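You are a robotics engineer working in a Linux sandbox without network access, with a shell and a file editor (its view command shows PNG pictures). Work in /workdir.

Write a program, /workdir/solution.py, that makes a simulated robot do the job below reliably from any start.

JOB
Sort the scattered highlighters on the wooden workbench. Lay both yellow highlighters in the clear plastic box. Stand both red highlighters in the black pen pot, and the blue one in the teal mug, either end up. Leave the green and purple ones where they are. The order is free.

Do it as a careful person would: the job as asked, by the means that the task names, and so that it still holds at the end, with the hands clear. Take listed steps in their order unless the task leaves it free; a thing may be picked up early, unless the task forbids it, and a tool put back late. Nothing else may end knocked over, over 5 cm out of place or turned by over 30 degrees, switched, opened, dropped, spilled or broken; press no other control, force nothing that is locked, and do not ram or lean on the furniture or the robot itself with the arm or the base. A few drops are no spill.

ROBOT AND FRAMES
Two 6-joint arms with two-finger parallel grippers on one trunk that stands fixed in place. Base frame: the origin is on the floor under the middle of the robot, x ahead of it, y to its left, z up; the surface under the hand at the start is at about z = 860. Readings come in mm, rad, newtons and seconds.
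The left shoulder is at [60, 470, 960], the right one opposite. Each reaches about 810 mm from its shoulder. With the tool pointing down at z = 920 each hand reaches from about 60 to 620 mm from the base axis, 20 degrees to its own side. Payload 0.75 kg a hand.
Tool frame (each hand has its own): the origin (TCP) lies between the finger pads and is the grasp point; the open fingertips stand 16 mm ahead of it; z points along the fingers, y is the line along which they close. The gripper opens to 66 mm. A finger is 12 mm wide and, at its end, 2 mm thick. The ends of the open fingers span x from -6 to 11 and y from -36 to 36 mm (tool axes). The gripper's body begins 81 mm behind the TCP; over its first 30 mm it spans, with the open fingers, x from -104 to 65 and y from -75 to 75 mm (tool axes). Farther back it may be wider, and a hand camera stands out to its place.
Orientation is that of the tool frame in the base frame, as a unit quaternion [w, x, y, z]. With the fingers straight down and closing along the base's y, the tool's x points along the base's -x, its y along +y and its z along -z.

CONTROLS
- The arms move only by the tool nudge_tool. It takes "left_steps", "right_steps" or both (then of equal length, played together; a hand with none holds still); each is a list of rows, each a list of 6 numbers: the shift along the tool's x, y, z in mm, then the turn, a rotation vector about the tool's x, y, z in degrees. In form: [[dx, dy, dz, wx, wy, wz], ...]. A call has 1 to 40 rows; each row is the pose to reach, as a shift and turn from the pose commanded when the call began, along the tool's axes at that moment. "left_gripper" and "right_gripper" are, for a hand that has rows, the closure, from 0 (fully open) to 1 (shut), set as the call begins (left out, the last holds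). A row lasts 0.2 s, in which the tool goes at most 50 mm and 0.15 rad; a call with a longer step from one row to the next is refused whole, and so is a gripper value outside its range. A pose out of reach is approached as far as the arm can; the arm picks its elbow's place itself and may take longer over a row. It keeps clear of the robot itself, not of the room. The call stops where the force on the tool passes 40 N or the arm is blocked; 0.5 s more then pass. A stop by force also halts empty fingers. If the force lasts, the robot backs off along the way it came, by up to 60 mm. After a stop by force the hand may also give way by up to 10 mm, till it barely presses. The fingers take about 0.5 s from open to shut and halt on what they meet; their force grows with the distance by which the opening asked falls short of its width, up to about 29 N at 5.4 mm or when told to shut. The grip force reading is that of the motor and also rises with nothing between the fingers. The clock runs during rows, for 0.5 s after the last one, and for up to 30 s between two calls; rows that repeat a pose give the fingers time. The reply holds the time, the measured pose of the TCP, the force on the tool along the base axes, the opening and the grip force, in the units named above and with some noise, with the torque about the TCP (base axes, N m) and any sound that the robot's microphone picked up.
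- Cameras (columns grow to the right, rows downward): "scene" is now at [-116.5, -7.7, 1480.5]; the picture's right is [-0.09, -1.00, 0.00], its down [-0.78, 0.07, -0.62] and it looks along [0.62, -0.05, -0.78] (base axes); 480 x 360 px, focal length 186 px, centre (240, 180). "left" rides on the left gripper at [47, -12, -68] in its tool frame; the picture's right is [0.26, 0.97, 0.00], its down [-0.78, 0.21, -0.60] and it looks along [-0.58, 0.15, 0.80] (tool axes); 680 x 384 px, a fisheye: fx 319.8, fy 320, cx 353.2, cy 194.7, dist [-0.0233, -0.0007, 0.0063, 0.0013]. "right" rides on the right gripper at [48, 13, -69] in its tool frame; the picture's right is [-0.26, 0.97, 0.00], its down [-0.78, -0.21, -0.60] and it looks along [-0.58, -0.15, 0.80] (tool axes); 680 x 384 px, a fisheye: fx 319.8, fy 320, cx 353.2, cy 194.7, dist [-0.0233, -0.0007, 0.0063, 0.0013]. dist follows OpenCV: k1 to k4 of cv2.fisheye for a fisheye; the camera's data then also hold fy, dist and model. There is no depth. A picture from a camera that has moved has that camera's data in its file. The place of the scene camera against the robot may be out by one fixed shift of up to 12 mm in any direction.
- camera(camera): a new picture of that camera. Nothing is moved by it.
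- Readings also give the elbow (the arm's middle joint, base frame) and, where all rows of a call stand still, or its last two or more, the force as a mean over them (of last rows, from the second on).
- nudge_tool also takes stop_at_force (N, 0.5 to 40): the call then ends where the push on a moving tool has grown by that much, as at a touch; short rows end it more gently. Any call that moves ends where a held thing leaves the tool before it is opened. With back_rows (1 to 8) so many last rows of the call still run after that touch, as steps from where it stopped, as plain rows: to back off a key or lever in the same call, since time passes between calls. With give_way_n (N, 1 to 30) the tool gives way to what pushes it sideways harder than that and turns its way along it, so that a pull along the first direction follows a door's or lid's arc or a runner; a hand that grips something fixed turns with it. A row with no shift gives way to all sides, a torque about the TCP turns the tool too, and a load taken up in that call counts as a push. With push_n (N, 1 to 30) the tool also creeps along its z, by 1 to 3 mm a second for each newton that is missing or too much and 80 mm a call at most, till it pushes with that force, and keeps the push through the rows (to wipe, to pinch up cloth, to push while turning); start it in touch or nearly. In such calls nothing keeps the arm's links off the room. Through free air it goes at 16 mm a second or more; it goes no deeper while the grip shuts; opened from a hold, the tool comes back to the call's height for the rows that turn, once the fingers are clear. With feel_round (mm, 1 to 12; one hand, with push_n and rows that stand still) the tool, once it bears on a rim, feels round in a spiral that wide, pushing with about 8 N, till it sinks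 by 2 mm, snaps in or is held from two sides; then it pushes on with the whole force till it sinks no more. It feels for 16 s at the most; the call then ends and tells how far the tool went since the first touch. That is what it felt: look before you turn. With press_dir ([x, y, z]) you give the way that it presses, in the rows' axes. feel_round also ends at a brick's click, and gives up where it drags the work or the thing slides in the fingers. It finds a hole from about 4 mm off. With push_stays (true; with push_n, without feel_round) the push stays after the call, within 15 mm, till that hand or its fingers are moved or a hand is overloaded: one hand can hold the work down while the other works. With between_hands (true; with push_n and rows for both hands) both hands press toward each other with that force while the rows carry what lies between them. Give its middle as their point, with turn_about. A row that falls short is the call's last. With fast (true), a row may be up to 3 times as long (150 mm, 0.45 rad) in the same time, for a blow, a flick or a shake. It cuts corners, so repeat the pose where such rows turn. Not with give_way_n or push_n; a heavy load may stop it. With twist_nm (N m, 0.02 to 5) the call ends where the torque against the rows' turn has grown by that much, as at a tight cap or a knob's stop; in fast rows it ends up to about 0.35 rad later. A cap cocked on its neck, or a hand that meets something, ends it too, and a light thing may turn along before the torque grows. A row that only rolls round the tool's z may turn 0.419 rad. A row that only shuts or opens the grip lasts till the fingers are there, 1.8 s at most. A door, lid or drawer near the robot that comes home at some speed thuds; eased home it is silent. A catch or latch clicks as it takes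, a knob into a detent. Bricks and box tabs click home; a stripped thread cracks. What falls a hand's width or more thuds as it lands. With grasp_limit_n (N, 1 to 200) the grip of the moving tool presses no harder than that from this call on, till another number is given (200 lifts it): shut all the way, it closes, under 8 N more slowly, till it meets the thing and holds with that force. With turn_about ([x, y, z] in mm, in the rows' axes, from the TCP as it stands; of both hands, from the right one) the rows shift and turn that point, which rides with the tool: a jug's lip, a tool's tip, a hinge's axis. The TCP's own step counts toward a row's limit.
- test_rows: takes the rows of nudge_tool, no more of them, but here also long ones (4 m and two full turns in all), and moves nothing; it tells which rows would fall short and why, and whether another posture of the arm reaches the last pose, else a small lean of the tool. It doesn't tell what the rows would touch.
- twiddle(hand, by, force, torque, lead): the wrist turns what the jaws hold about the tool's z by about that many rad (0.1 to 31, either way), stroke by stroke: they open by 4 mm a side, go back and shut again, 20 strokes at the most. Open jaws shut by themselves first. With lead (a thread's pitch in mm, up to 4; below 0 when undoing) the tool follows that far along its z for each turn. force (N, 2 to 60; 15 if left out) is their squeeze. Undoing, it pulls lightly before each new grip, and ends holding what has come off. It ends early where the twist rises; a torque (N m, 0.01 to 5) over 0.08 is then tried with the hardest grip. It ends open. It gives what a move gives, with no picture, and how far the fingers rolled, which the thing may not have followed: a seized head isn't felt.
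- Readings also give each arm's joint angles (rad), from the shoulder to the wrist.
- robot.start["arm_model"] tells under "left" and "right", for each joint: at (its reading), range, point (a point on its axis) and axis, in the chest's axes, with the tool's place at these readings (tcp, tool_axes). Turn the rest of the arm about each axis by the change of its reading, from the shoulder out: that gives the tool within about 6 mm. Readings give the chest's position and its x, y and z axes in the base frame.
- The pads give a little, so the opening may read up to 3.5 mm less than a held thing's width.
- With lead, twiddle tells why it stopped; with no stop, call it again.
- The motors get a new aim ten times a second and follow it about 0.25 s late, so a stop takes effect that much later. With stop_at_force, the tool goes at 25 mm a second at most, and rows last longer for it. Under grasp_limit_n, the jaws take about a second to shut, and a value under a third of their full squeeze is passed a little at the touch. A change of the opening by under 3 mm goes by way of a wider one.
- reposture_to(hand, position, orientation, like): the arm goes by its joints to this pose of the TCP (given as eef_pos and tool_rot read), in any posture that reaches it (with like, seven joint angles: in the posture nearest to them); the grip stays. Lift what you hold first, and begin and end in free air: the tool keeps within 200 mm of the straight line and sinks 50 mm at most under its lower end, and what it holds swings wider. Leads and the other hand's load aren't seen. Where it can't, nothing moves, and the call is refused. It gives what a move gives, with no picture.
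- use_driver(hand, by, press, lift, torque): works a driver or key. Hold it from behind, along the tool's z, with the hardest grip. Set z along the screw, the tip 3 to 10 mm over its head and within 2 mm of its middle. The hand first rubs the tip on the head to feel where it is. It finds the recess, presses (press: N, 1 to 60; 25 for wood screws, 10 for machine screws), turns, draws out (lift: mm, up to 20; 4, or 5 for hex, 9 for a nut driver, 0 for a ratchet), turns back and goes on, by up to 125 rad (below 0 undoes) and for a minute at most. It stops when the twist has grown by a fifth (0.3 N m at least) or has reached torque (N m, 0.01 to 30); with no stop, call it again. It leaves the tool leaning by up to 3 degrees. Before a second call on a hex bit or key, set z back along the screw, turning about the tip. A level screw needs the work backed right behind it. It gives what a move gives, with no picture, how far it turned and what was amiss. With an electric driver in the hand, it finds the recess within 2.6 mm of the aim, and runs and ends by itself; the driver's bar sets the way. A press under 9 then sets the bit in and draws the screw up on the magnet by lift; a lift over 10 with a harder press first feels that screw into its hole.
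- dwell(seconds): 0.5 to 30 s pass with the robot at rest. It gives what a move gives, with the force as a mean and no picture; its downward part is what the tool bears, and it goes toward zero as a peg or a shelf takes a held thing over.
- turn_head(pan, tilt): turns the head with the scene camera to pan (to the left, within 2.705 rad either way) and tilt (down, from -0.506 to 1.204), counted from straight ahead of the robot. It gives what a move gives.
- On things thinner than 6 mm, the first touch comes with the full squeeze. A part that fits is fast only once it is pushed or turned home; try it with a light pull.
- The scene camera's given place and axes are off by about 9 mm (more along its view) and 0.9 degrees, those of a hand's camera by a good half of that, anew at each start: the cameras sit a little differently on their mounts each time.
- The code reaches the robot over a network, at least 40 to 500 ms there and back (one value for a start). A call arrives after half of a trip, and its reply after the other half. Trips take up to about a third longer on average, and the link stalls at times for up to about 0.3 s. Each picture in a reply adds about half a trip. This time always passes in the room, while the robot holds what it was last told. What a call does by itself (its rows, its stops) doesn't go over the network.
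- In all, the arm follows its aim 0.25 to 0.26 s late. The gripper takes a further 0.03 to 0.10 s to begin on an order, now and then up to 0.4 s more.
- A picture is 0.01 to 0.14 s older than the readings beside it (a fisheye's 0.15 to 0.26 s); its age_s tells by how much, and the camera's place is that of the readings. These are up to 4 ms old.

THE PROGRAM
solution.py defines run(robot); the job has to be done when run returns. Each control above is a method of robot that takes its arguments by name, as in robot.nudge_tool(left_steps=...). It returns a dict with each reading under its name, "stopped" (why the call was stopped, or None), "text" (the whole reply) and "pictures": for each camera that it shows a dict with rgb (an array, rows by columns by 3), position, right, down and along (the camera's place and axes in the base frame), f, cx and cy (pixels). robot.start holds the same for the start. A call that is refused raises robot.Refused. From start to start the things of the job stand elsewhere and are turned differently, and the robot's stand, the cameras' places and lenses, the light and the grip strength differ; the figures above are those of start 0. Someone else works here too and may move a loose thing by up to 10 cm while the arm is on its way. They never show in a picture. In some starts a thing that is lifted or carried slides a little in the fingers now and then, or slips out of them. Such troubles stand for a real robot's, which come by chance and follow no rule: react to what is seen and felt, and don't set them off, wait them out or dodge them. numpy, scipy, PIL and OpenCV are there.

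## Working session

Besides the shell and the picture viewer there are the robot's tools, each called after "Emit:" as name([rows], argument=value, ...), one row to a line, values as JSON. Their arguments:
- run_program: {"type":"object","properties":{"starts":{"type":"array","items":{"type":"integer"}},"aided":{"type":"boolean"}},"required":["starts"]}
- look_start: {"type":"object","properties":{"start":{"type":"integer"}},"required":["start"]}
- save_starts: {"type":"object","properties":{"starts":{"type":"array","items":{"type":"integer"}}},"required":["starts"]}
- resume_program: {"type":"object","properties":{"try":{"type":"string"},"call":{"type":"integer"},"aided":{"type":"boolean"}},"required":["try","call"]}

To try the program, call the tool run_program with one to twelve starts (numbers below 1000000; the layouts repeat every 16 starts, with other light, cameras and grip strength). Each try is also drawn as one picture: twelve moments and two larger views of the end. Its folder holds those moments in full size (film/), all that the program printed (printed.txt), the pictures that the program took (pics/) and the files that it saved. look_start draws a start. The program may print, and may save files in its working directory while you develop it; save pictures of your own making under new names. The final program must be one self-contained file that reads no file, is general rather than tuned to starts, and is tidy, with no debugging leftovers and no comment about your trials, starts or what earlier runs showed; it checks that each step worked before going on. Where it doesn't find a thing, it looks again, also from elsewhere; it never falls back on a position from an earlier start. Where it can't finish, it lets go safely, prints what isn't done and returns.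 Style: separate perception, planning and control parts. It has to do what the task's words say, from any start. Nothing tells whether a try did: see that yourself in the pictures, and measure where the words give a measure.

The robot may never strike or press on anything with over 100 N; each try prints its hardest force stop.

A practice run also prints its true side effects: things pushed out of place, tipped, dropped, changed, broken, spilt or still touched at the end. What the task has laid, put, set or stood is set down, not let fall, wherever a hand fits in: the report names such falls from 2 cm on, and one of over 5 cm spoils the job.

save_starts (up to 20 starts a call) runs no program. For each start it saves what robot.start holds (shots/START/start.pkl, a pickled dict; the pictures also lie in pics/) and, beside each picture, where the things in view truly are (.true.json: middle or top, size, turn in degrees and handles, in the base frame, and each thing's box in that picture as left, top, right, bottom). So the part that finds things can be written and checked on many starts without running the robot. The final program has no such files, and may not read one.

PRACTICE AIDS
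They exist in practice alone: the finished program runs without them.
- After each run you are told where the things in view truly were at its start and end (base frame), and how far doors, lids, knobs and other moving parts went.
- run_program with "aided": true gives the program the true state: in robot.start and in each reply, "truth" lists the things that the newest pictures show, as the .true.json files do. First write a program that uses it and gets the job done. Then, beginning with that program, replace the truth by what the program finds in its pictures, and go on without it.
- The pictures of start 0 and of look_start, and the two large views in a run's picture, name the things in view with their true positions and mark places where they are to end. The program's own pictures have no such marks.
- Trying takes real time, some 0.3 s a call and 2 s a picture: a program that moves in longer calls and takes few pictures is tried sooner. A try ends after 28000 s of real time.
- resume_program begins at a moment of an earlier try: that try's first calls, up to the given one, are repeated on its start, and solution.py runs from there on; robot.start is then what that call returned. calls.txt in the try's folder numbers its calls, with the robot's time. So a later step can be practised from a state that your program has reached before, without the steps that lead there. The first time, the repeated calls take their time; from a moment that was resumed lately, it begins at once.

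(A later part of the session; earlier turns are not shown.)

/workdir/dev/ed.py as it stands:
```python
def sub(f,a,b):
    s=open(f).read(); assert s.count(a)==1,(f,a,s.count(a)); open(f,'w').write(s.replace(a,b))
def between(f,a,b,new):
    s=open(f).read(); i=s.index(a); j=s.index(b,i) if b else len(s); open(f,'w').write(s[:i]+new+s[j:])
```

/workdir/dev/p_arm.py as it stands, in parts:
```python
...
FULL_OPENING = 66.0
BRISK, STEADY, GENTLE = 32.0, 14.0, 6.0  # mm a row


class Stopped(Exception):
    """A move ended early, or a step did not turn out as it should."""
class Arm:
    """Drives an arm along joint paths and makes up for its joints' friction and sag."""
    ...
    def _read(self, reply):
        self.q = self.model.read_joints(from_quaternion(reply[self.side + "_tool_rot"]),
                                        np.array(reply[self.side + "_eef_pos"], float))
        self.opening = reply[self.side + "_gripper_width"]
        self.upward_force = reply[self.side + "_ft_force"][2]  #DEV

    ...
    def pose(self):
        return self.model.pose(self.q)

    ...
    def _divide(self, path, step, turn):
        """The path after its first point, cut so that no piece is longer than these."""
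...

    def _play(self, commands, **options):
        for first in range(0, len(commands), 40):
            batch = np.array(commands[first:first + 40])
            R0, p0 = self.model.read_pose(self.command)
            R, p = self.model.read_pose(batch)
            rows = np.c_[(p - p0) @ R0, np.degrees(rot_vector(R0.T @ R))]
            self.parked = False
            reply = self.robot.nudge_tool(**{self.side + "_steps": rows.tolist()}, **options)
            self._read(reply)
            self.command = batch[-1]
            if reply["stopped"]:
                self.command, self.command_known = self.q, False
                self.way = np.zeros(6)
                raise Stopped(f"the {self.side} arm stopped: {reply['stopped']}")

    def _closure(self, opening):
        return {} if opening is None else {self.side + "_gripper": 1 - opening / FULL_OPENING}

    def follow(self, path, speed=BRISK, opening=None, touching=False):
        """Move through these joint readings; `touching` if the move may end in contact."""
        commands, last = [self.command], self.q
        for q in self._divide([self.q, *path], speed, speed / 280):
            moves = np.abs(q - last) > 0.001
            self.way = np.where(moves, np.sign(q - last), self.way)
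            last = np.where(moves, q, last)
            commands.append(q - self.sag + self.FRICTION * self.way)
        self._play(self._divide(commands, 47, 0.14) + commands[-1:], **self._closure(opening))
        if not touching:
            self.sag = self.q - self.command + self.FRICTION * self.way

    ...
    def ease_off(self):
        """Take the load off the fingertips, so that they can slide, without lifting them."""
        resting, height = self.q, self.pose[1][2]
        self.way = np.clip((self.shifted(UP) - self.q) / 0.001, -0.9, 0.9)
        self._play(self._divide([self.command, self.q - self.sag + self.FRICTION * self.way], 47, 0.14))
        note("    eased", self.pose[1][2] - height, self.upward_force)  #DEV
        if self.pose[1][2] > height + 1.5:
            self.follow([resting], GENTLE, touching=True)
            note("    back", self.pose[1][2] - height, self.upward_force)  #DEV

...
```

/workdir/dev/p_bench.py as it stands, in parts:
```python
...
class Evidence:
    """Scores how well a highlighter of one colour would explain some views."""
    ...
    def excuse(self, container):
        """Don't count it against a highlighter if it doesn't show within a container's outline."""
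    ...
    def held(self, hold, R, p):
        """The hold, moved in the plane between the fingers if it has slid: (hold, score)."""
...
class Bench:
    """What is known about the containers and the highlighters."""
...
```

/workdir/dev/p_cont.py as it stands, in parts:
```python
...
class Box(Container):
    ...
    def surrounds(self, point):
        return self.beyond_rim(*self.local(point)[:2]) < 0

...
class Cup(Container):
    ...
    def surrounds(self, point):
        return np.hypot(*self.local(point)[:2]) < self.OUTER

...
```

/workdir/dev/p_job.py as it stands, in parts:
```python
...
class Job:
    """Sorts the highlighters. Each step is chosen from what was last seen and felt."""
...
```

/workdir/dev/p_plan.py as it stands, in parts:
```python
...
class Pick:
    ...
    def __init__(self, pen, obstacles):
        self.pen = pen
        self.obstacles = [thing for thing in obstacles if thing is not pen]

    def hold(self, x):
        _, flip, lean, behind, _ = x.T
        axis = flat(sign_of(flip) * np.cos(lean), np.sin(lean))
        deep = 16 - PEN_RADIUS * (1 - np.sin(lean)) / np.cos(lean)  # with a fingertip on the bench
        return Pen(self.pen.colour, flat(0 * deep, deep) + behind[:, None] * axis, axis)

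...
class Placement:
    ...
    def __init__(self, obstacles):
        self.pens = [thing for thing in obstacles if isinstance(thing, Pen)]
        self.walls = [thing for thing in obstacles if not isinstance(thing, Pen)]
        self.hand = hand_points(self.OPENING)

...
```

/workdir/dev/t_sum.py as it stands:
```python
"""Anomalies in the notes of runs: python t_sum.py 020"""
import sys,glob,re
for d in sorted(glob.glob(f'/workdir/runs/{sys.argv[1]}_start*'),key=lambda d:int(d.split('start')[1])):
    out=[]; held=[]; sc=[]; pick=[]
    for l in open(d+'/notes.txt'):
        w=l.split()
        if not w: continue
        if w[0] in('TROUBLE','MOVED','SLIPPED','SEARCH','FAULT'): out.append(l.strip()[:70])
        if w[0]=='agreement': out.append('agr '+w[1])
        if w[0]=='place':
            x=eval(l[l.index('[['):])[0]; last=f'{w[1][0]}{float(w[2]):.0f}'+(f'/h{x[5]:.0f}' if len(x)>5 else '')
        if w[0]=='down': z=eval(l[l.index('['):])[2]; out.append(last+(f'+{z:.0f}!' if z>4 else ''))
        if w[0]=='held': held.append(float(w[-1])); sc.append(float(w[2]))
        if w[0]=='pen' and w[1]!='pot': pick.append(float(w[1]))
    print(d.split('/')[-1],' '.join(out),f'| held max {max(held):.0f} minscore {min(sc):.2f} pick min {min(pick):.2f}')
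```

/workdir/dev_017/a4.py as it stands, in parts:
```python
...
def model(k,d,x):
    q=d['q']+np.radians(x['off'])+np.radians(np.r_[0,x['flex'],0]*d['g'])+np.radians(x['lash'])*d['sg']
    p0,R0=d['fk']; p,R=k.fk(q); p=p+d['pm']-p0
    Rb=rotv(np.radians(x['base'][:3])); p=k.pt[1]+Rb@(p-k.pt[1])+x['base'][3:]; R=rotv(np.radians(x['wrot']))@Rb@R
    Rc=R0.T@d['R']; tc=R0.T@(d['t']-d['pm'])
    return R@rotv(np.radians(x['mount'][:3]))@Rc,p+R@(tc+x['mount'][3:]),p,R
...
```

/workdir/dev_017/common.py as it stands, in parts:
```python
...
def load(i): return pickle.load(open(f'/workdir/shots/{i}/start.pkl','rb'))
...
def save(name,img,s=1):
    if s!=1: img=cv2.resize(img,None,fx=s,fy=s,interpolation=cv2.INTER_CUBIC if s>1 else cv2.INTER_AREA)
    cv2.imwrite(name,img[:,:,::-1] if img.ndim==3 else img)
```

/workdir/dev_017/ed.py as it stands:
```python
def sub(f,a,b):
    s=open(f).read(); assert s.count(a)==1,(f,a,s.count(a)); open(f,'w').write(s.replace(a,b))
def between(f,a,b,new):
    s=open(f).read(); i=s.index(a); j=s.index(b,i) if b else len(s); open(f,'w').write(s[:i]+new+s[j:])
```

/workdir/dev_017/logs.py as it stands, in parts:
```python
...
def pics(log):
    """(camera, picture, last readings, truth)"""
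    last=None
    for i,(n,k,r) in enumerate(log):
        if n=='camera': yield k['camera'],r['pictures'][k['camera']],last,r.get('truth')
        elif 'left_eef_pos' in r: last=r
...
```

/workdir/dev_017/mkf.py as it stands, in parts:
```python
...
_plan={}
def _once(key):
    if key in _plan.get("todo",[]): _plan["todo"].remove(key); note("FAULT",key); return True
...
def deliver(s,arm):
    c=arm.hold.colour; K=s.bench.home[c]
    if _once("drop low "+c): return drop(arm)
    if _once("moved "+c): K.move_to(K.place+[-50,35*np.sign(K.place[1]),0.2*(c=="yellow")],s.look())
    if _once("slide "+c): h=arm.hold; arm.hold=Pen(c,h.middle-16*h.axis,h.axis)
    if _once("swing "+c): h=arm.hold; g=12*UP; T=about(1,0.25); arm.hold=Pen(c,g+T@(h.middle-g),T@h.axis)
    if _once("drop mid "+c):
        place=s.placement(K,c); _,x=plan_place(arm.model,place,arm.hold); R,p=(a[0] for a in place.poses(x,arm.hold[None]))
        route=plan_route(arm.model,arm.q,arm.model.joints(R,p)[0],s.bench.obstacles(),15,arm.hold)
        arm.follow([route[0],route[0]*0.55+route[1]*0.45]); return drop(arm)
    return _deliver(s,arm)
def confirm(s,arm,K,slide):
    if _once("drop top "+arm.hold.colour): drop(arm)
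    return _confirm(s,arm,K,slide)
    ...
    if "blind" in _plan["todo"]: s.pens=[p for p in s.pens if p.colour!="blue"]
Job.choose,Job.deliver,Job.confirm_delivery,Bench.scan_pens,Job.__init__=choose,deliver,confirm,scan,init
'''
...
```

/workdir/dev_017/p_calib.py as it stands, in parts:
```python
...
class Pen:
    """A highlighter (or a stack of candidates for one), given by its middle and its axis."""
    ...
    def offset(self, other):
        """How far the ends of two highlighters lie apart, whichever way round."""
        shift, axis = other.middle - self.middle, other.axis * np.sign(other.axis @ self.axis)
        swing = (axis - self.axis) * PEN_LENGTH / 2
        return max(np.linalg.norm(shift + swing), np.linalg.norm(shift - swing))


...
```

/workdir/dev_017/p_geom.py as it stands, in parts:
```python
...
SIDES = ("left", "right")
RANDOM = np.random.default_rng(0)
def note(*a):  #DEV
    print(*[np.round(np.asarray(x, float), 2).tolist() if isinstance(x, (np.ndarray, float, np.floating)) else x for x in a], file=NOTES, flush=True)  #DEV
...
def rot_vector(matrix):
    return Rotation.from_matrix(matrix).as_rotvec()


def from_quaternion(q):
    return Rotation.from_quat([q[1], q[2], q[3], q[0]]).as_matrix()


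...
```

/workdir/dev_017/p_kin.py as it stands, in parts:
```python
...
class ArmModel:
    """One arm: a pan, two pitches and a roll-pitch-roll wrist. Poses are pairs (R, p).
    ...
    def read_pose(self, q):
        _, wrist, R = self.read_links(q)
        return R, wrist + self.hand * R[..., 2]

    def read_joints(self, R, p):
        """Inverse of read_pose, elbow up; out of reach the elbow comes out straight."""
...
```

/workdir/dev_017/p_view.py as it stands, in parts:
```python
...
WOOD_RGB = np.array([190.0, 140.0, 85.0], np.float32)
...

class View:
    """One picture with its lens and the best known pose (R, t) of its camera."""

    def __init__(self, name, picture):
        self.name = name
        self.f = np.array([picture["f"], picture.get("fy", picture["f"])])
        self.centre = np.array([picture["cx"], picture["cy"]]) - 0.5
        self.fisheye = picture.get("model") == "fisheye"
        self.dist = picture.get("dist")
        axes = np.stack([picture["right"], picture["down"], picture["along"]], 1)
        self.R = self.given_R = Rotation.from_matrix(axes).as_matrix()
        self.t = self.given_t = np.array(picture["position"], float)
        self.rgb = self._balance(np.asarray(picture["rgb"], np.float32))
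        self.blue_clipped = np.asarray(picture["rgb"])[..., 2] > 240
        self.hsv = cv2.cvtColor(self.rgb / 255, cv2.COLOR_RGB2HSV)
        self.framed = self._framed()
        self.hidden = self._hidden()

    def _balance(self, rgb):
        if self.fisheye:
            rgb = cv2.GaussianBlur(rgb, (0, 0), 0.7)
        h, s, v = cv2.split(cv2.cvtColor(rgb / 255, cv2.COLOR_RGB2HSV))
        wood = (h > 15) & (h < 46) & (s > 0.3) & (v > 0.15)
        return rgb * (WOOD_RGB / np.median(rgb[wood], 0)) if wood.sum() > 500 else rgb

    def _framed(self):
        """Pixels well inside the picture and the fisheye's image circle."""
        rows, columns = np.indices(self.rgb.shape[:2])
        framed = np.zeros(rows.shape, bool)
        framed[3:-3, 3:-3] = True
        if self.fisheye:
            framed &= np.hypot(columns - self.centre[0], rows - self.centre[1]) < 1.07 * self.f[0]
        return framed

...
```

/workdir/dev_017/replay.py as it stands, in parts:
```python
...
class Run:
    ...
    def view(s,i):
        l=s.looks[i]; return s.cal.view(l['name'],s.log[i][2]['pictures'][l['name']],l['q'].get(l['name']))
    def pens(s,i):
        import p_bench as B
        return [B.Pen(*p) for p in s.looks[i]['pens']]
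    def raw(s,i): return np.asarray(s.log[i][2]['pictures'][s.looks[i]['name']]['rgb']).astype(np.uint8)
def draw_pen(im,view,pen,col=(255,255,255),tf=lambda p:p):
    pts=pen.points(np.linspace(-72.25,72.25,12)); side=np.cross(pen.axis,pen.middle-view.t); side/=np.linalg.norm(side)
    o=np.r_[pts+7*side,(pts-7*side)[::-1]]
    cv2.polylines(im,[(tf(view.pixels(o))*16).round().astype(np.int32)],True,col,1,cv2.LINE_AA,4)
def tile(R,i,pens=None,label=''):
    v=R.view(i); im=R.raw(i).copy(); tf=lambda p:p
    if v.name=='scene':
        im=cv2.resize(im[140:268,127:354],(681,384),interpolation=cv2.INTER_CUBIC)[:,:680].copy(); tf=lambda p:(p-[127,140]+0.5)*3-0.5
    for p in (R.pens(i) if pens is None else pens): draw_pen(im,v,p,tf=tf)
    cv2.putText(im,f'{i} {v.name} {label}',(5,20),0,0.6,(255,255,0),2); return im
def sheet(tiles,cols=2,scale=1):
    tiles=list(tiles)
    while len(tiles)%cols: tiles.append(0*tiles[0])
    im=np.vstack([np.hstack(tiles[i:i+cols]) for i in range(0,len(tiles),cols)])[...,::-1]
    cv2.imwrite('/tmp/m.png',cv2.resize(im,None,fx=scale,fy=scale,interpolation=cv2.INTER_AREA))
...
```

```bash
cd /workdir/dev; python t_sum.py 021 | cut -c1-260; grep -n -B7 -A16 "TROUBLE" ../runs/021_start7027/notes.txt | grep -vE "pen pot|mug|plastic box [TF]" | cut -c1-150; python - <<'E'
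import pickle,numpy as np
s,log=pickle.load(open('/workdir/runs/021_start7027/log.pkl','rb'))
st=[i for i,(n,k,r) in enumerate(log) if r.get('stopped')]
for i in range(st[0]-3,st[-1]+6):
    n,k,r=log[i]
    if n!='camera': print(i,n,[np.array(b).shape[0] if 'steps' in a else b for a,b in k.items()][:2],r['left_eef_pos'],r['left_ft_force'],r['left_joint angles'],bool(r['stopped']))
E
```

```text
021_start1003 agr 0.78 L6/h4 L6/h4 S2/h3 S0/h3 S0/h3 | held max 13 minscore 0.27 pick min 0.50
021_start2004 agr 0.83 L6/h2 L5/h3 S2/h5 S1/h3 S0/h3 | held max 11 minscore 0.43 pick min 0.50
021_start3005 agr 0.79 L11/h3 L8/h4 MOVED plastic box [562.5, 4.5, 2.98] S2/h3 S0/h3 S0/h3 | held max 8 minscore 0.38 pick min 0.50
021_start4006 agr 0.84 L3/h2 L3/h1 S2/h3 S1/h3 TROUBLE the blue highlighter has slid in the fingers [66.0, 14.9] S0/h3 | held max 15 minscore 0.21 pick min 0.48
021_start5015 agr 0.67 L5/h2 L6/h3 S2/h3 S1/h3 S1/h4 | held max 6 minscore 0.37 pick min 0.50
021_start6018 agr 0.68 L3/h2 L4/h1 S2/h5 S0/h3 S0/h3 | held max 10 minscore 0.27 pick min 0.50
021_start7027 agr 0.77 L5/h2 TROUBLE the left arm stopped: stopped in row 4 (left hand): the force  TROUBLE the left arm stopped: stopped in row 3 (left hand): the force  L6/h2 S2/h3 S1/h3 S0/h3 | held max 13 minscore 0.43 pick min 0.50
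021_start8036 agr 0.87 L4/h2 L4/h3 S2/h4 S0/h3 S0/h3 | held max 7 minscore 0.37 pick min 0.57
021_start9045 agr 0.8 L9/h5 L7/h4 S2/h3 S1/h3 S0/h3 | held max 8 minscore 0.46 pick min 0.50
021_start10056 agr 0.75 L11/h5 L10/h3+7! S2/h3 S0/h3 S0/h3 | held max 8 minscore 0.34 pick min 0.50
021_start11072 agr 0.85 L24/h9 L18/h14 S2/h5 S1/h3 S0/h3 | held max 8 minscore 0.44 pick min 0.50
021_start12078 agr 0.66 L4/h2 L6/h1 S2/h3 S0/h3 S0/h3 | held max 12 minscore 0.21 pick min 0.50
77-    touch [0.38, 0.2, -1.92] 891.85 -3.3
78-    touch [-0.01, -0.06, -5.44] 884.54 1.4
79-    touch [-0.11, -0.02, -2.05] 884.2 -3.2
80-    touch [0.26, -0.12, -0.61] 881.98 -1.7
81-  down [0.26, -0.12, -0.61]
82-  pic 74 left
83-  pic 75 scene
84:TROUBLE the left arm stopped: stopped in row 4 (left hand): the force on the tool passed its limit at 40 N (the readings are from after the stop); 
85-  pic 78 left
86-  pic 79 scene
87:TROUBLE the left arm stopped: stopped in row 3 (left hand): the force on the tool passed its limit at 40 N (the readings are from after the stop); 
88-  pic 82 left
89-  pic 83 scene
90-  pic 88 left
91-  pic 90 scene
95-    in plastic box purple 0.87
96-    in plastic box yellow 0.92
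97-contents plastic box [('purple', [550.0, 18.0, 874.0], [-0.92, 0.4, 0.0]), ('yellow', [553.0, 48.0, 874.0], [-0.93, 0.37, 0.0])]
98-  pic 91 scene
102-    patch yellow [300.53, -16.01, 1.71] 1.0
103-    patch red [419.01, 174.44, 1.64] 1.0
76 nudge_tool [4, 0.6818181818181819] [555.8, 40.1, 881.0] [-5.6, 5.8, 2.2] [0.78, 0.949, 0.0, 0.709, -0.248, 1.089, -2.639] False
77 nudge_tool [10] [555.1, 40.9, 894.4] [-24.7, 24.9, -2.2] [0.756, 0.911, 0.0, 0.737, -0.157, 1.073, -2.681] True
80 nudge_tool [8] [555.3, 37.9, 962.9] [-24.8, 24.5, -6.0] [0.757, 0.927, 0.0, 0.478, -0.14, 1.293, -2.724] False
81 nudge_tool [37, 0.0] [555.2, 36.8, 975.6] [-3.6, 2.7, 2.3] [0.757, 0.901, 0.0, 0.496, -0.136, 1.278, -2.73] True
84 nudge_tool [2] [554.8, 36.9, 977.6] [-23.6, 21.8, -8.4] [0.757, 0.901, 0.0, 0.489, -0.134, 1.283, -2.73] False
85 nudge_tool [35, 0.0] [219.7, 358.4, 1104.5] [8.3, -8.0, 7.2] [0.56, -0.559, 0.0, 1.934, 0.049, 1.721, 0.632] False
86 reposture_to ['left', [216.33659434803684, 360.0858094325917, 1105.8011153486868]] [219.1, 359.0, 1103.9] [6.9, -3.7, 5.3] [0.56, -0.559, 0.0, 1.937, 0.049, 1.726, 0.639] False
```

```bash
cd /workdir/dev; cat > t_fr.py <<'E'
import pickle,glob,sys,numpy as np
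from p_kin import *
import matplotlib; matplotlib.use('Agg'); import matplotlib.pyplot as plt
D=[]
for d in sorted(glob.glob('/workdir/runs/02[01]_start*')):
    s,log=pickle.load(open(d+'/log.pkl','rb')); M={k:ArmModel(s,k) for k in SIDES}; rows=[]
    for n,k,r in log:
        if n!='nudge_tool': continue
        side=[a for a in k if a.endswith('steps')][0][:-6]; m=M[side]
        q=m.read_joints(from_quaternion(r[side+'_tool_rot']),np.array(r[side+'_eef_pos']))
        rows.append((q[2]-m.crook,np.linalg.norm(r[side+'_ft_force']),side=='left'))
    a=np.array(rows); D.append(a); low=a[a[:,0]<0.9]
    print(d.split('start')[1],'minbend %.2f maxF %.0f at %.2f'%(a[:,0].min(),a[:,1].max(),a[a[:,1].argmax(),0]),'k %.1f'%((low[:,1]*np.sin(low[:,0])).max() if len(low) else 0),end=' | ')
print('crook',m.crook,m.upper,m.fore)
a=np.concatenate(D); np.save('/tmp/fr.npy',a)
for lo in np.arange(0.2,1.3,0.1):
    b=a[(a[:,0]>=lo)&(a[:,0]<lo+0.1),1]
    if len(b): print('%.1f n=%d'%(lo,len(b)),np.percentile(b,[50,90,99,100]).round())
E
sed -i '/matplotlib/d' t_fr.py; python t_fr.py
```

```text
23 minbend 0.25 maxF 36 at 0.32 k 19.2 | 24 minbend 0.22 maxF 35 at 0.48 k 19.9 | 25 minbend 0.27 maxF 34 at 0.27 k 20.7 | 26 minbend 0.25 maxF 34 at 0.25 k 18.7 | 27 minbend 0.36 maxF 37 at 0.36 k 20.4 | 28 minbend 0.48 maxF 34 at 0.57 k 23.6 | 29 minbend 0.22 maxF 33 at 0.47 k 18.2 | 30 minbend 0.21 maxF 33 at 0.33 k 20.1 | 31 minbend 0.47 maxF 31 at 0.51 k 20.6 | 32 minbend 0.25 maxF 36 at 0.60 k 20.6 | 1003 minbend 0.37 maxF 36 at 0.37 k 21.1 | 10056 minbend 0.27 maxF 35 at 0.49 k 18.8 | 11072 minbend 0.27 maxF 35 at 0.53 k 19.4 | 12078 minbend 0.22 maxF 32 at 0.55 k 21.0 | 2004 minbend 0.35 maxF 35 at 0.35 k 20.5 | 3005 minbend 0.27 maxF 33 at 0.57 k 18.6 | 4006 minbend 0.41 maxF 32 at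 0.51 k 20.0 | 5015 minbend 0.29 maxF 36 at 0.45 k 19.5 | 6018 minbend 0.49 maxF 35 at 0.58 k 21.0 | 7027 minbend 0.28 maxF 39 at 0.54 k 20.1 | 8036 minbend 0.30 maxF 36 at 0.56 k 19.1 | 9045 minbend 0.23 maxF 36 at 0.58 k 19.8 | crook 0.19589433272460444 305.88116973753057 300.0660927195874
0.2 n=19 [30. 35. 35. 35.]
0.3 n=24 [32. 36. 37. 37.]
0.4 n=196 [30. 34. 36. 36.]
0.5 n=388 [27. 33. 36. 39.]
0.6 n=117 [26. 32. 34. 34.]
0.7 n=215 [24. 29. 31. 32.]
0.8 n=115 [ 9. 24. 28. 30.]
0.9 n=193 [ 9. 23. 26. 29.]
1.0 n=158 [13. 21. 25. 25.]
1.1 n=159 [ 9. 19. 23. 24.]
1.2 n=213 [10. 20. 22. 22.]
```

```bash
cd /workdir/dev; python - <<'E'
from ed import *
between('p_arm.py','    def _play(self','    def _closure','''    def _send(self, batch, options):
        """Have the arm go through up to 40 joint commands; returns why it stopped, if it did."""
        R0, p0 = self.model.read_pose(self.command)
        R, p = self.model.read_pose(np.array(batch))
        rows = np.c_[(p - p0) @ R0, np.degrees(rot_vector(R0.T @ R))]
        self.parked = False
        reply = self.robot.nudge_tool(**{self.side + "_steps": rows.tolist()}, **options)
        self._read(reply)
        self.command = self.q if reply["stopped"] else batch[-1]
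        self.command_known &= not reply["stopped"]
        return reply["stopped"]

    def _play(self, commands, **options):
        """Go through joint commands. At full stretch, friction alone can read as a stopping force."""
        stops = 0
        while commands:
            batch, commands = commands[:40], commands[40:]
            stopped = self._send(batch, options)
            if stopped:
                stops += 1
                stretched = self.q[2] - self.model.crook < STRETCHED_BEND
                note("FORCE", stopped[:40], stretched, self.pose[1], self.upward_force)  #DEV
                if not ("force" in stopped and stretched and stops <= MOST_FRICTION_STOPS):
                    self.way = np.zeros(6)
                    raise Stopped(f"the {self.side} arm {stopped}")
                reached = np.linalg.norm(np.array(batch) + self.sag - self.q, axis=1).argmin()
                commands = self._divide([self.command, *batch[reached:], *commands], *LONGEST_ROW)

''')
sub('p_arm.py','BRISK, STEADY, GENTLE = 32.0, 14.0, 6.0  # mm a row\n','''BRISK, STEADY, GENTLE = 32.0, 14.0, 6.0  # mm a row
LONGEST_ROW = 47.0, 0.14  # shift and turn
STRETCHED_BEND, MOST_FRICTION_STOPS = 0.75, 3
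''')
sub('p_arm.py','self._divide(commands, 47, 0.14)','self._divide(commands, *LONGEST_ROW)')
sub('p_arm.py','''        self._play(self._divide([self.command, self.q - self.sag + self.FRICTION * self.way], 47, 0.14))''','''        self._play(self._divide([self.command, self.q - self.sag + self.FRICTION * self.way], *LONGEST_ROW))''')
sub('t_sum.py',"'FAULT')","'FAULT','FORCE')")
E
grep -n -B8 -A12 "TROUBLE" ../runs/021_start4006/notes.txt | grep -E "pic|held|place" | cut -c1-150; python - <<'E'
from replay import *
R=Run('021_start4006'); L=open('/workdir/runs/021_start4006/notes.txt').read().split('\n')
n=[k for k,l in enumerate(L) if l.startswith('TROUBLE')][0]
a=[int(l.split()[1]) for l in L[:n] if l.startswith('  pic')]
g=[k for k,l in enumerate(L[:n]) if l.startswith('  grip')][-1]; print(L[g]); b=[int(l.split()[1]) for l in L[:g] if l.startswith('  pic')]
c=[int(l.split()[1]) for l in L[n:] if l.startswith('  pic')]
sheet([tile(R,i) for i in (b[-1],a[-1],a[-2],c[3])],2,0.85)
E
```

```text
279-place Stand 0.14 [[1.19, -5.6, 1.02, 0.0, -0.0, 3.0]]
280-  pic 209 scene
284-  pic 210 right
285-  held 14.9 0.6 [14.83, 0.0, -0.67] [0.0, 0.0, -0.03] 15.33
287-  pic 211 right
288-  pic 212 scene
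289-place Stand 0.14 [[0.8, -3.68, 1.85, 0.0, -0.0, 3.0]]
290-  pic 217 scene
294-  pic 218 right
295-  held 14.9 0.6 [-6.75, 0.0, -1.04] [-0.0, 0.0, 0.04] 7.6
297-  pic 220 scene
  grip [2.21, 0.93, 3.04] 14.9 [46.62, 1.9, 18.42] [-0.99, 0.0, -0.12] [[45.7, 0.0, 15.42]]
```

View /tmp/m.png

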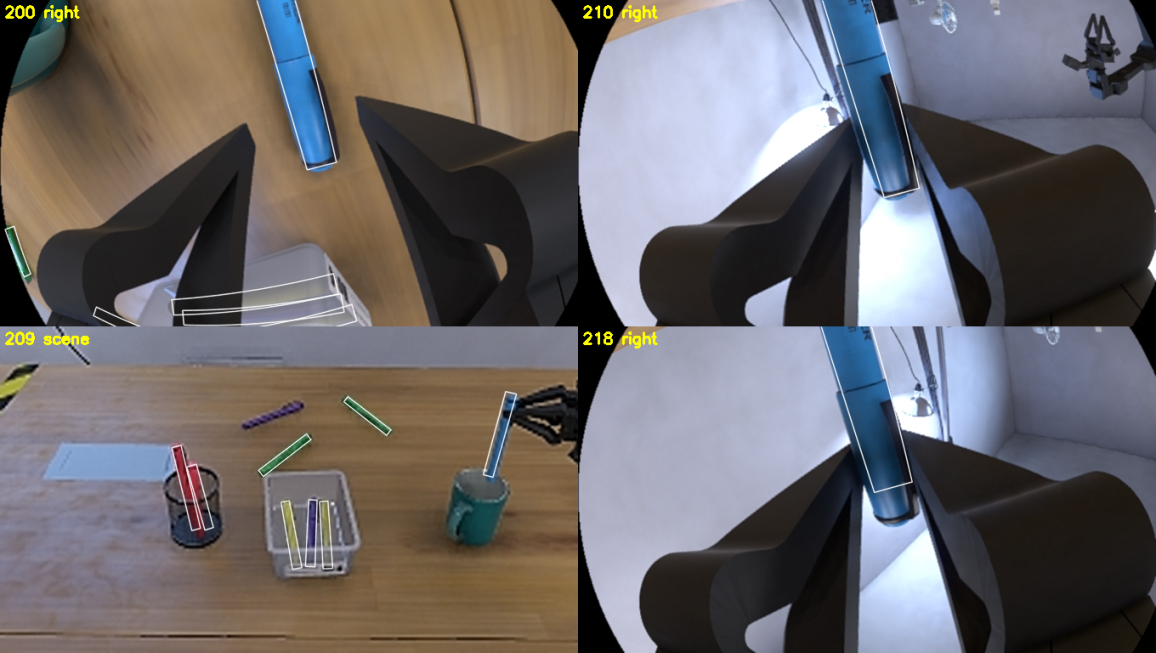

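```bash
cd /workdir/dev; cat > t_evi.py <<'E'
from replay import *
from p_plan import *
R=Run(sys.argv[1]); col=sys.argv[2]; ts=[]
for i in map(int,sys.argv[3:]):
    v=R.view(i); e=Evidence([v],col).images[0]; raw=R.raw(i)
    g=np.median((v.rgb/np.maximum(cv2.GaussianBlur(raw.astype(np.float32),(0,0),0.7),1)).reshape(-1,3),0); print(i,'gain',g.round(2))
    im=np.repeat(((e+1)*127).astype(np.uint8)[...,None],3,2); b=np.clip(v.rgb,0,255).astype(np.uint8)
    if v.name=='scene': im,b=[cv2.resize(x[140:268,127:354],(680,384),interpolation=cv2.INTER_NEAREST) for x in (im,b)]
    else:
        for p in R.pens(i)[-1:]: draw_pen(im,v,p,(255,0,0))
    ts+=[b,im]
sheet(ts,2,0.7)
E
python t_evi.py 021_start4006 blue 210 209 200
```

```text
210 gain [4.44 3.96 2.96]
209 gain [1.5  1.37 1.16]
200 gain [1.29 1.18 0.99]
```

View /tmp/m.png

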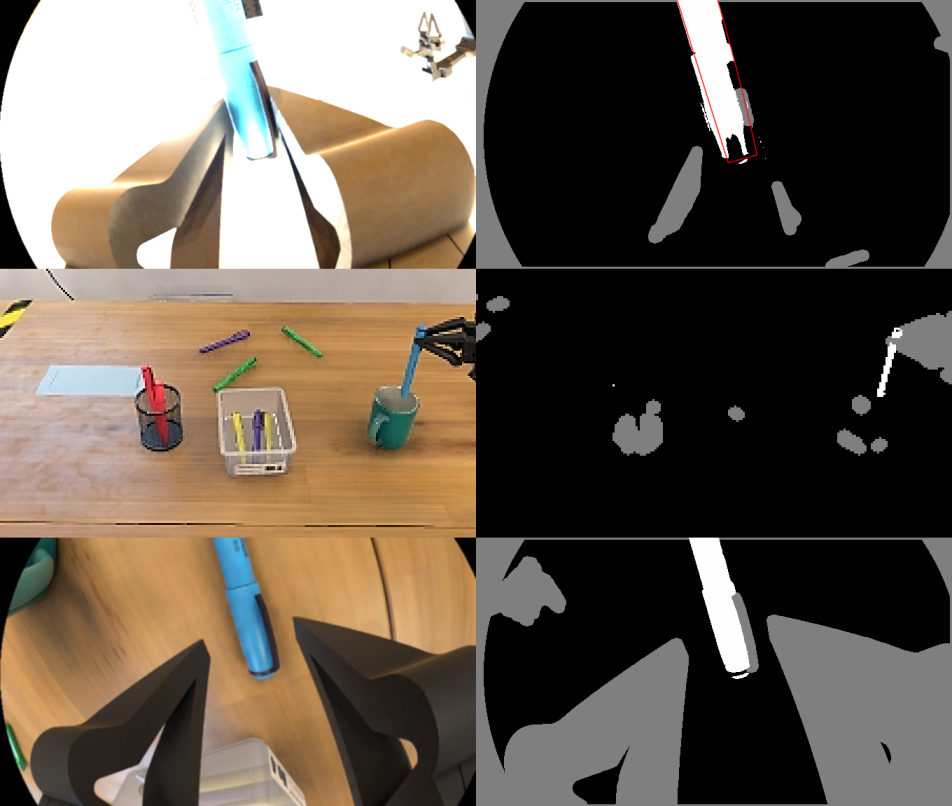

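```bash
cd /workdir/dev; sed -n 60,210p p_calib.py; cat > t_wb.py <<'E'
import pickle,glob,numpy as np,cv2
from p_view import WOOD_RGB
for d in sorted(glob.glob('/workdir/runs/021_start*')):
    s,log=pickle.load(open(d+'/log.pkl','rb')); G={'down':[],'level':[],'scene':[]}
    for n,k,r in log:
        if n!='camera': continue
        p=r['pictures'][k['camera']]; rgb=np.asarray(p['rgb'],np.float32)
        h,sa,v=cv2.split(cv2.cvtColor(cv2.GaussianBlur(rgb,(0,0),0.7)/255,cv2.COLOR_RGB2HSV)); w=(h>15)&(h<46)&(sa>0.3)&(v>0.15)
        G['scene' if k['camera']=='scene' else 'down' if p['along'][2]<-0.3 else 'level'].append((190/np.median(rgb[w][:,0]) if w.sum()>500 else 0,w.mean()))
    print(d.split('start')[1].ljust(5),*[f'{k} g %.1f %.1f %.1f share %.2f %.2f |'%(*np.percentile(np.array(a)[:,0],[0,50,100]),*np.percentile(np.array(a)[:,1],[0,50])) for k,a in G.items() if a])
E
python t_wb.py
```

```text
    middle = places * [1, 1, 0] + PEN_Z * UP
    hit = t + rays * (PEN_Z - t[..., 2:]) / np.minimum(rays[..., 2:], -0.05)
    along = ((hit - middle) * axis).sum(-1)
    half = PEN_LENGTH / 2
    along = np.where(free, np.sign(along) * half, np.clip(along, -half, half))
    return unit(middle + along[..., None] * axis - t) - rays


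def find_fingertips(views):
    """Rays to the corners of the open fingertips, which stand still in a hand camera's views."""
    zoom, view = 4, views[0]
    still = np.percentile([v.rgb[..., 0] for v in views], 75, axis=0).astype(np.float32)
    still = cv2.resize(still, None, fx=zoom, fy=zoom, interpolation=cv2.INTER_CUBIC)
    dark = (np.argwhere(still < 105)[:, ::-1] + 0.5) / zoom - 0.5
    corners = []
    for corner in FINGERTIP_CORNERS:
        points = np.array([corner - [3, 0, 0], corner * [0.65, 1.08, 0]])
        tip, behind = view.lens_pixels((points - view.mount[1]) @ view.mount[0])
        near = dark[np.linalg.norm(dark - tip, axis=1) < 75]
        if len(near) < 3:
            return None
        corners.append(near[np.argsort(near @ (unit(tip - behind) + [0, -1]))[-3:]].mean(0))
    return view.lens_rays(corners)


class Calibration:
    """Fits the errors of both arms and all cameras so that all views agree on the bench."""

    SCENE_SPREAD = np.r_[np.radians([1.0] * 3), [10] * 3]
    PEN_SPREAD = np.array([40, 40, 0.3])
    PIXEL = {"left": 1 / 320, "right": 1 / 320, "scene": 1 / 400}  # noise of a ray (rad)

    def __init__(self, models):
        self.models = models
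        self.errors = {side: model.error for side, model in models.items()}
        self.errors["scene"] = np.zeros(6)
        self.fingertips = {}

    def view(self, name, picture, q=None):
        """The view of a picture; q holds the joint readings of the arm that took it."""
        view = View(name, picture)
        if name in self.models:
            R, p = self.models[name].read_pose(q)
            view.q, view.mount = q, (R.T @ view.given_R, R.T @ (view.given_t - p))
        self.correct([view])
        return view

    def correct(self, views):
        for view in views:
            R, t = self._cameras(view.name, [view], self.errors[view.name])
            view.R, view.t = R[0], t[0]

    def _cameras(self, name, views, error):
        if name in self.models:
            mounts = [np.array(part) for part in zip(*(view.mount for view in views))]
            return self.models[name].camera_pose(np.array([v.q for v in views]), mounts, error)
        return (rot(error[:3]) @ [view.given_R for view in views],
                error[3:] + [view.given_t for view in views])

    def _match(self, name, views, pens, gate):
        """Streak ends, each with the highlighter it fits within the gate, and the misfit of all."""
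        self.correct(views)
        ends, misfit = [], 0.0
        for number, view in enumerate(views):
            for streak in view.streaks:
                alike = [i for i, pen in enumerate(pens) if pen.colour == streak.colour]
                if alike:
                    places = np.array([pens[i].place for i in alike])[:, None]
                    miss = sighting_error(view.R, view.t, streak.rays, streak.free, places)
                    miss = np.linalg.norm(miss, axis=-1) / self.PIXEL[name] / gate
                    miss = (miss.min(1) + np.minimum(miss.max(1), 1.5)) / 2
                    misfit += min(miss.min(), 1)
                    if miss.min() < 1:
                        ends += [(number, alike[miss.argmin()], ray, free)
                                 for ray, free in zip(streak.rays, streak.free)]
        return [np.array(column) for column in zip(*ends)], misfit

    def _fingertip_error(self, name, mount, error):
        if self.fingertips.get(name) is None:
            return np.zeros(0)
        rays = self.fingertips[name] @ (rot(error[12:15]) @ mount[0]).T
        return (unit(FINGERTIP_CORNERS - mount[1] - error[15:18]) - rays).ravel()

    def _adjust(self, views, pens, gate):
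        """One robust least-squares fit of the cameras in `views` and of the highlighters."""
        sightings = {name: self._match(name, views[name], pens, gate)[0] for name in views}
        spreads = [ArmModel.SPREAD if name in self.models else self.SCENE_SPREAD for name in views]
        cuts = np.cumsum([len(spread) for spread in spreads])
        first_places = np.array([pen.place for pen in pens])

        def unpack(x):
            *parts, shifts = np.split(x, cuts)
            return ({name: part * spread for name, part, spread in zip(views, parts, spreads)},
                    first_places + shifts.reshape(-1, 3) * self.PEN_SPREAD)

        def residuals(x):
            errors, places = unpack(x)
            misses = []
            for name, error in errors.items():
                if sightings[name]:
                    view, pen, rays, free = sightings[name]
                    R, t = self._cameras(name, views[name], error)
                    miss = sighting_error(R[view], t[view], rays, free, places[pen])
                    misses.append(miss.ravel() / self.PIXEL[name])
                if name in self.models:
                    miss = self._fingertip_error(name, views[name][0].mount, error)
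                    misses.append(miss / self.PIXEL[name])
            misses, scale = np.concatenate(misses), gate / 4
            return np.r_[np.sign(misses) * scale * np.sqrt(np.log1p((misses / scale) ** 2)), x]

        start = [self.errors[name] / spread for name, spread in zip(views, spreads)]
        start = np.concatenate(start + [np.zeros(first_places.size)])
        errors, places = unpack(least_squares(residuals, start, ftol=1e-3, max_nfev=15).x)
        for name, error in errors.items():
            self.errors[name][:] = error
        return [Pen.lying(pen.colour, *place) for pen, place in zip(pens, places)]

    def _fit_arm(self, side, views, pens):
        """A first fit of one arm, begun from several forearm rolls as that offset is the largest."""
        views = {name: views[name] for name in (side, "scene")}
        fits = []
        for roll in np.radians([0, -8, 8]):
            for name in views:
                self.errors[name][:] = 0
            self.errors[side][3], fitted = roll, pens
            for gate in (50, 28, 14):
                fitted = self._adjust(views, fitted, gate)
            fits.append((self._match(side, views[side], fitted, 10)[1], self.errors[side].copy()))
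        self.errors[side][:] = min(fits, key=lambda fit: fit[0])[1]

    def fit(self, views, pens):
        """Calibrate on views (listed by camera) of highlighters at about these places.

        Returns the highlighters where they truly lie and the share of streaks that they explain.
        """
        everything = sum(views.values(), [])
        for view in everything:
            view.streaks = find_streaks(view)
        for side in self.models:
            self.fingertips[side] = find_fingertips(views[side])
            self._fit_arm(side, views, pens)
        for gate in (40, 20, 10, 7):
            self.correct(everything)
            for view in everything:
                view.streaks = find_streaks(view)
            pens = self._adjust(views, pens, gate)
        self.correct(everything)
        agreement = min(1 - self._match(side, views[side], pens, 10)[1]
                        / max(sum(len(view.streaks) for view in views[side]), 1)
                        for side in self.models)
        return pens, agreement
1003  down g 0.9 1.0 1.2 share 0.10 0.42 | level g 1.3 2.8 4.5 share 0.03 0.12 | scene g 1.2 1.2 1.2 share 0.21 0.22 |
10056 down g 1.1 1.3 1.5 share 0.07 0.45 | level g 1.2 1.3 4.5 share 0.00 0.06 | scene g 1.3 1.3 1.3 share 0.18 0.20 |
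11072 down g 1.1 1.3 1.7 share 0.07 0.42 | level g 1.3 1.4 4.6 share 0.02 0.03 | scene g 1.4 1.5 1.5 share 0.16 0.19 |
12078 down g 1.2 1.3 1.6 share 0.06 0.45 | level g 1.1 1.4 4.3 share 0.02 0.09 | scene g 1.3 1.3 1.3 share 0.24 0.27 |
2004  down g 1.2 1.3 1.5 share 0.10 0.45 | level g 1.2 1.4 2.1 share 0.01 0.04 | scene g 1.3 1.4 1.4 share 0.22 0.24 |
3005  down g 1.0 1.2 1.4 share 0.13 0.42 | level g 1.1 1.3 4.3 share 0.01 0.05 | scene g 1.3 1.4 1.4 share 0.20 0.22 |
4006  down g 1.1 1.3 1.4 share 0.08 0.40 | level g 1.1 1.3 4.4 share 0.00 0.06 | scene g 1.5 1.5 1.5 share 0.21 0.24 |
5015  down g 1.2 1.3 1.6 share 0.02 0.43 | level g 1.2 1.3 4.8 share 0.00 0.06 | scene g 1.3 1.4 1.4 share 0.26 0.29 |
6018  down g 1.2 1.4 3.4 share 0.05 0.48 | level g 1.2 1.5 4.4 share 0.04 0.05 | scene g 1.5 1.5 1.5 share 0.25 0.28 |
7027  down g 0.9 1.0 2.0 share 0.01 0.43 | level g 1.1 3.5 4.6 share 0.05 0.10 | scene g 1.1 1.1 1.1 share 0.20 0.22 |
8036  down g 1.2 1.3 1.5 share 0.08 0.44 | level g 1.1 1.2 1.3 share 0.01 0.05 | scene g 1.3 1.3 1.3 share 0.21 0.23 |
9045  down g 1.0 1.2 1.5 share 0.06 0.43 | level g 1.2 1.3 4.5 share 0.04 0.08 | scene g 1.4 1.5 1.5 share 0.20 0.22 |
```

```bash
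cd /workdir/dev; python - <<'E'
from ed import *
sub('p_view.py','''    def __init__(self, name, picture):
''','''    def __init__(self, name, picture, usual_gain=1.0):
''')
sub('p_view.py','''        self.rgb = self._balance(np.asarray(picture["rgb"], np.float32))
''','''        rgb = np.asarray(picture["rgb"], np.float32)
        rgb = cv2.GaussianBlur(rgb, (0, 0), 0.7) if self.fisheye else rgb
        self.gain = white_balance(rgb, usual_gain)
        self.rgb = rgb * self.gain
''')
between('p_view.py','    def _balance(self','    def _framed','')
sub('p_view.py','''class View:
''','''def white_balance(rgb, usual_gain):
    """The gains that give the bench its usual colour, unless too little of it is in the picture."""
    h, s, v = cv2.split(cv2.cvtColor(rgb / 255, cv2.COLOR_RGB2HSV))
    wood = (h > 15) & (h < 46) & (s > 0.3) & (v > 0.28)
    return WOOD_RGB / np.median(rgb[wood], 0) if wood.mean() > 0.04 else usual_gain


class View:
''')
sub('p_calib.py','''        self.fingertips = {}
''','''        self.fingertips, self.gains = {}, {}
''')
sub('p_calib.py','''        view = View(name, picture)
''','''        view = View(name, picture, self.gains.get(name, 1.0))
        self.gains[name] = view.gain
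''')
E
cat > t_held3.py <<'E'
from replay import *
from p_plan import *
import glob
old=[];new=[]
for d in sorted(glob.glob(f'/workdir/runs/{sys.argv[1]}_start*')):
    run=d.split('/')[-1]; R=Run(run); L=open(d+'/notes.txt').read().split('\n'); pics=[]; out=[]; gains=[]
    for l in L:
        if l.startswith('  pic'):
            pics.append(int(l.split()[1]))
            if l.split()[2]!='scene': gains.append(np.ravel(R.view(pics[-1]).gain)[0])
        if l.startswith('  held'):
            s,h=pics[-2:]; k=R.looks[h]; side=k['name']; hold=Pen(*k['holds'][side]); j=['yellow','red','blue'].index(hold.colour)
            K=(Box,Pot,Mug)[j](); K.place=k['places'][j]; K.contents=[p for p in R.pens(h)[:-1] if K.surrounds(p.middle)]
            E=Evidence([R.view(s),R.view(h)],hold.colour); E.excuse(K); seen,sc=E.held(hold,*R.models[side].pose(k['q'][side]))
            o,n=float(l.split()[-1]),hold.offset(seen); old.append(o); new.append(n)
            if max(o,n)>8 or sc<0.25: out.append(f'{hold.colour[0]}{h}:{o:.0f}>{n:.0f}({sc:.2f})')
    print(run[9:],'maxgain %.1f'%max(gains),*out,flush=True)
print(np.percentile(old,[50,90,99]),np.percentile(new,[50,90,99]))
E
(python t_held3.py 020 > /tmp/a.txt & python t_held3.py 021 > /tmp/b.txt; wait); cat /tmp/a.txt /tmp/b.txt
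```

```text
23 maxgain 1.5
24 maxgain 1.8 r175:7>8(0.69) b209:8>6(0.62)
25 maxgain 1.7 r171:8>2(0.23) r174:8>8(0.27) b204:9>5(0.65)
26 maxgain 1.6 b209:6>9(0.66) b212:9>5(0.60)
27 maxgain 1.6
28 maxgain 1.8 b209:8>8(0.65) b212:8>8(0.66)
29 maxgain 1.7
30 maxgain 1.6
31 maxgain 1.5
32 maxgain 1.4
[3.13   7.563  9.2418] [3.12335161 6.88560372 8.43464238]
1003 maxgain 1.2 b210:12>11(0.42) b213:13>3(0.34)
10056 maxgain 1.5
11072 maxgain 1.7 y65:8>7(0.57) y104:8>8(0.47) b213:6>8(0.56)
12078 maxgain 1.5 r135:2>2(0.24) r177:12>5(0.22)
2004 maxgain 1.5 y65:11>11(0.61)
3005 maxgain 1.4
4006 maxgain 1.4 r138:5>5(0.21) b210:15>15(0.63)
5015 maxgain 1.6
6018 maxgain 1.6 r139:10>5(0.64)
7027 maxgain 1.3 b219:13>4(0.43)
8036 maxgain 1.5
9045 maxgain 1.5 y66:8>8(0.61) y69:8>8(0.59)
[ 3.87    7.753  12.7532] [ 4.03854132  7.04688128 10.94737309]
```

```bash
cd /workdir/dev; python - <<'E'
from ed import *
sub('mkf.py','''    if _once("drop mid "+c):''','''    if _once("weak "+c):
        arm._play([arm.command]*6,grasp_limit_n=1,**arm._closure(0)); _plan["weak"]=True
    if _once("drop mid "+c):''')
sub('mkf.py','''    if _once("drop top "+arm''','''    if _plan.pop("weak",0): arm._play([arm.command]*4,grasp_limit_n=200,**arm._closure(0))
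    if _once("drop top "+arm''')
sub('mkf.py','''Job.choose,Job.deliver,Job.confirm_delivery,Bench.scan_pens,Job.__init__=choose''','''_send=Arm._send
def send(s,batch,options):
    if "stops" in _plan["todo"] and s.q[2]-s.model.crook<0.65 and len(batch)<14 and RANDOM.random()<0.5:
        r=_send(s,batch,{**options,"stop_at_force":8})
        return r and "force: "+r
    return _send(s,batch,options)
Arm._send=send
Job.choose,Job.deliver,Job.confirm_delivery,Bench.scan_pens,Job.__init__=choose''')
E
python mkf.py "{0:['stops'],3:['stops','weak red'],5:['weak yellow','weak blue','rest red'],9:['weak red','rest yellow','rest blue']}"
```

```text
(no output)
```

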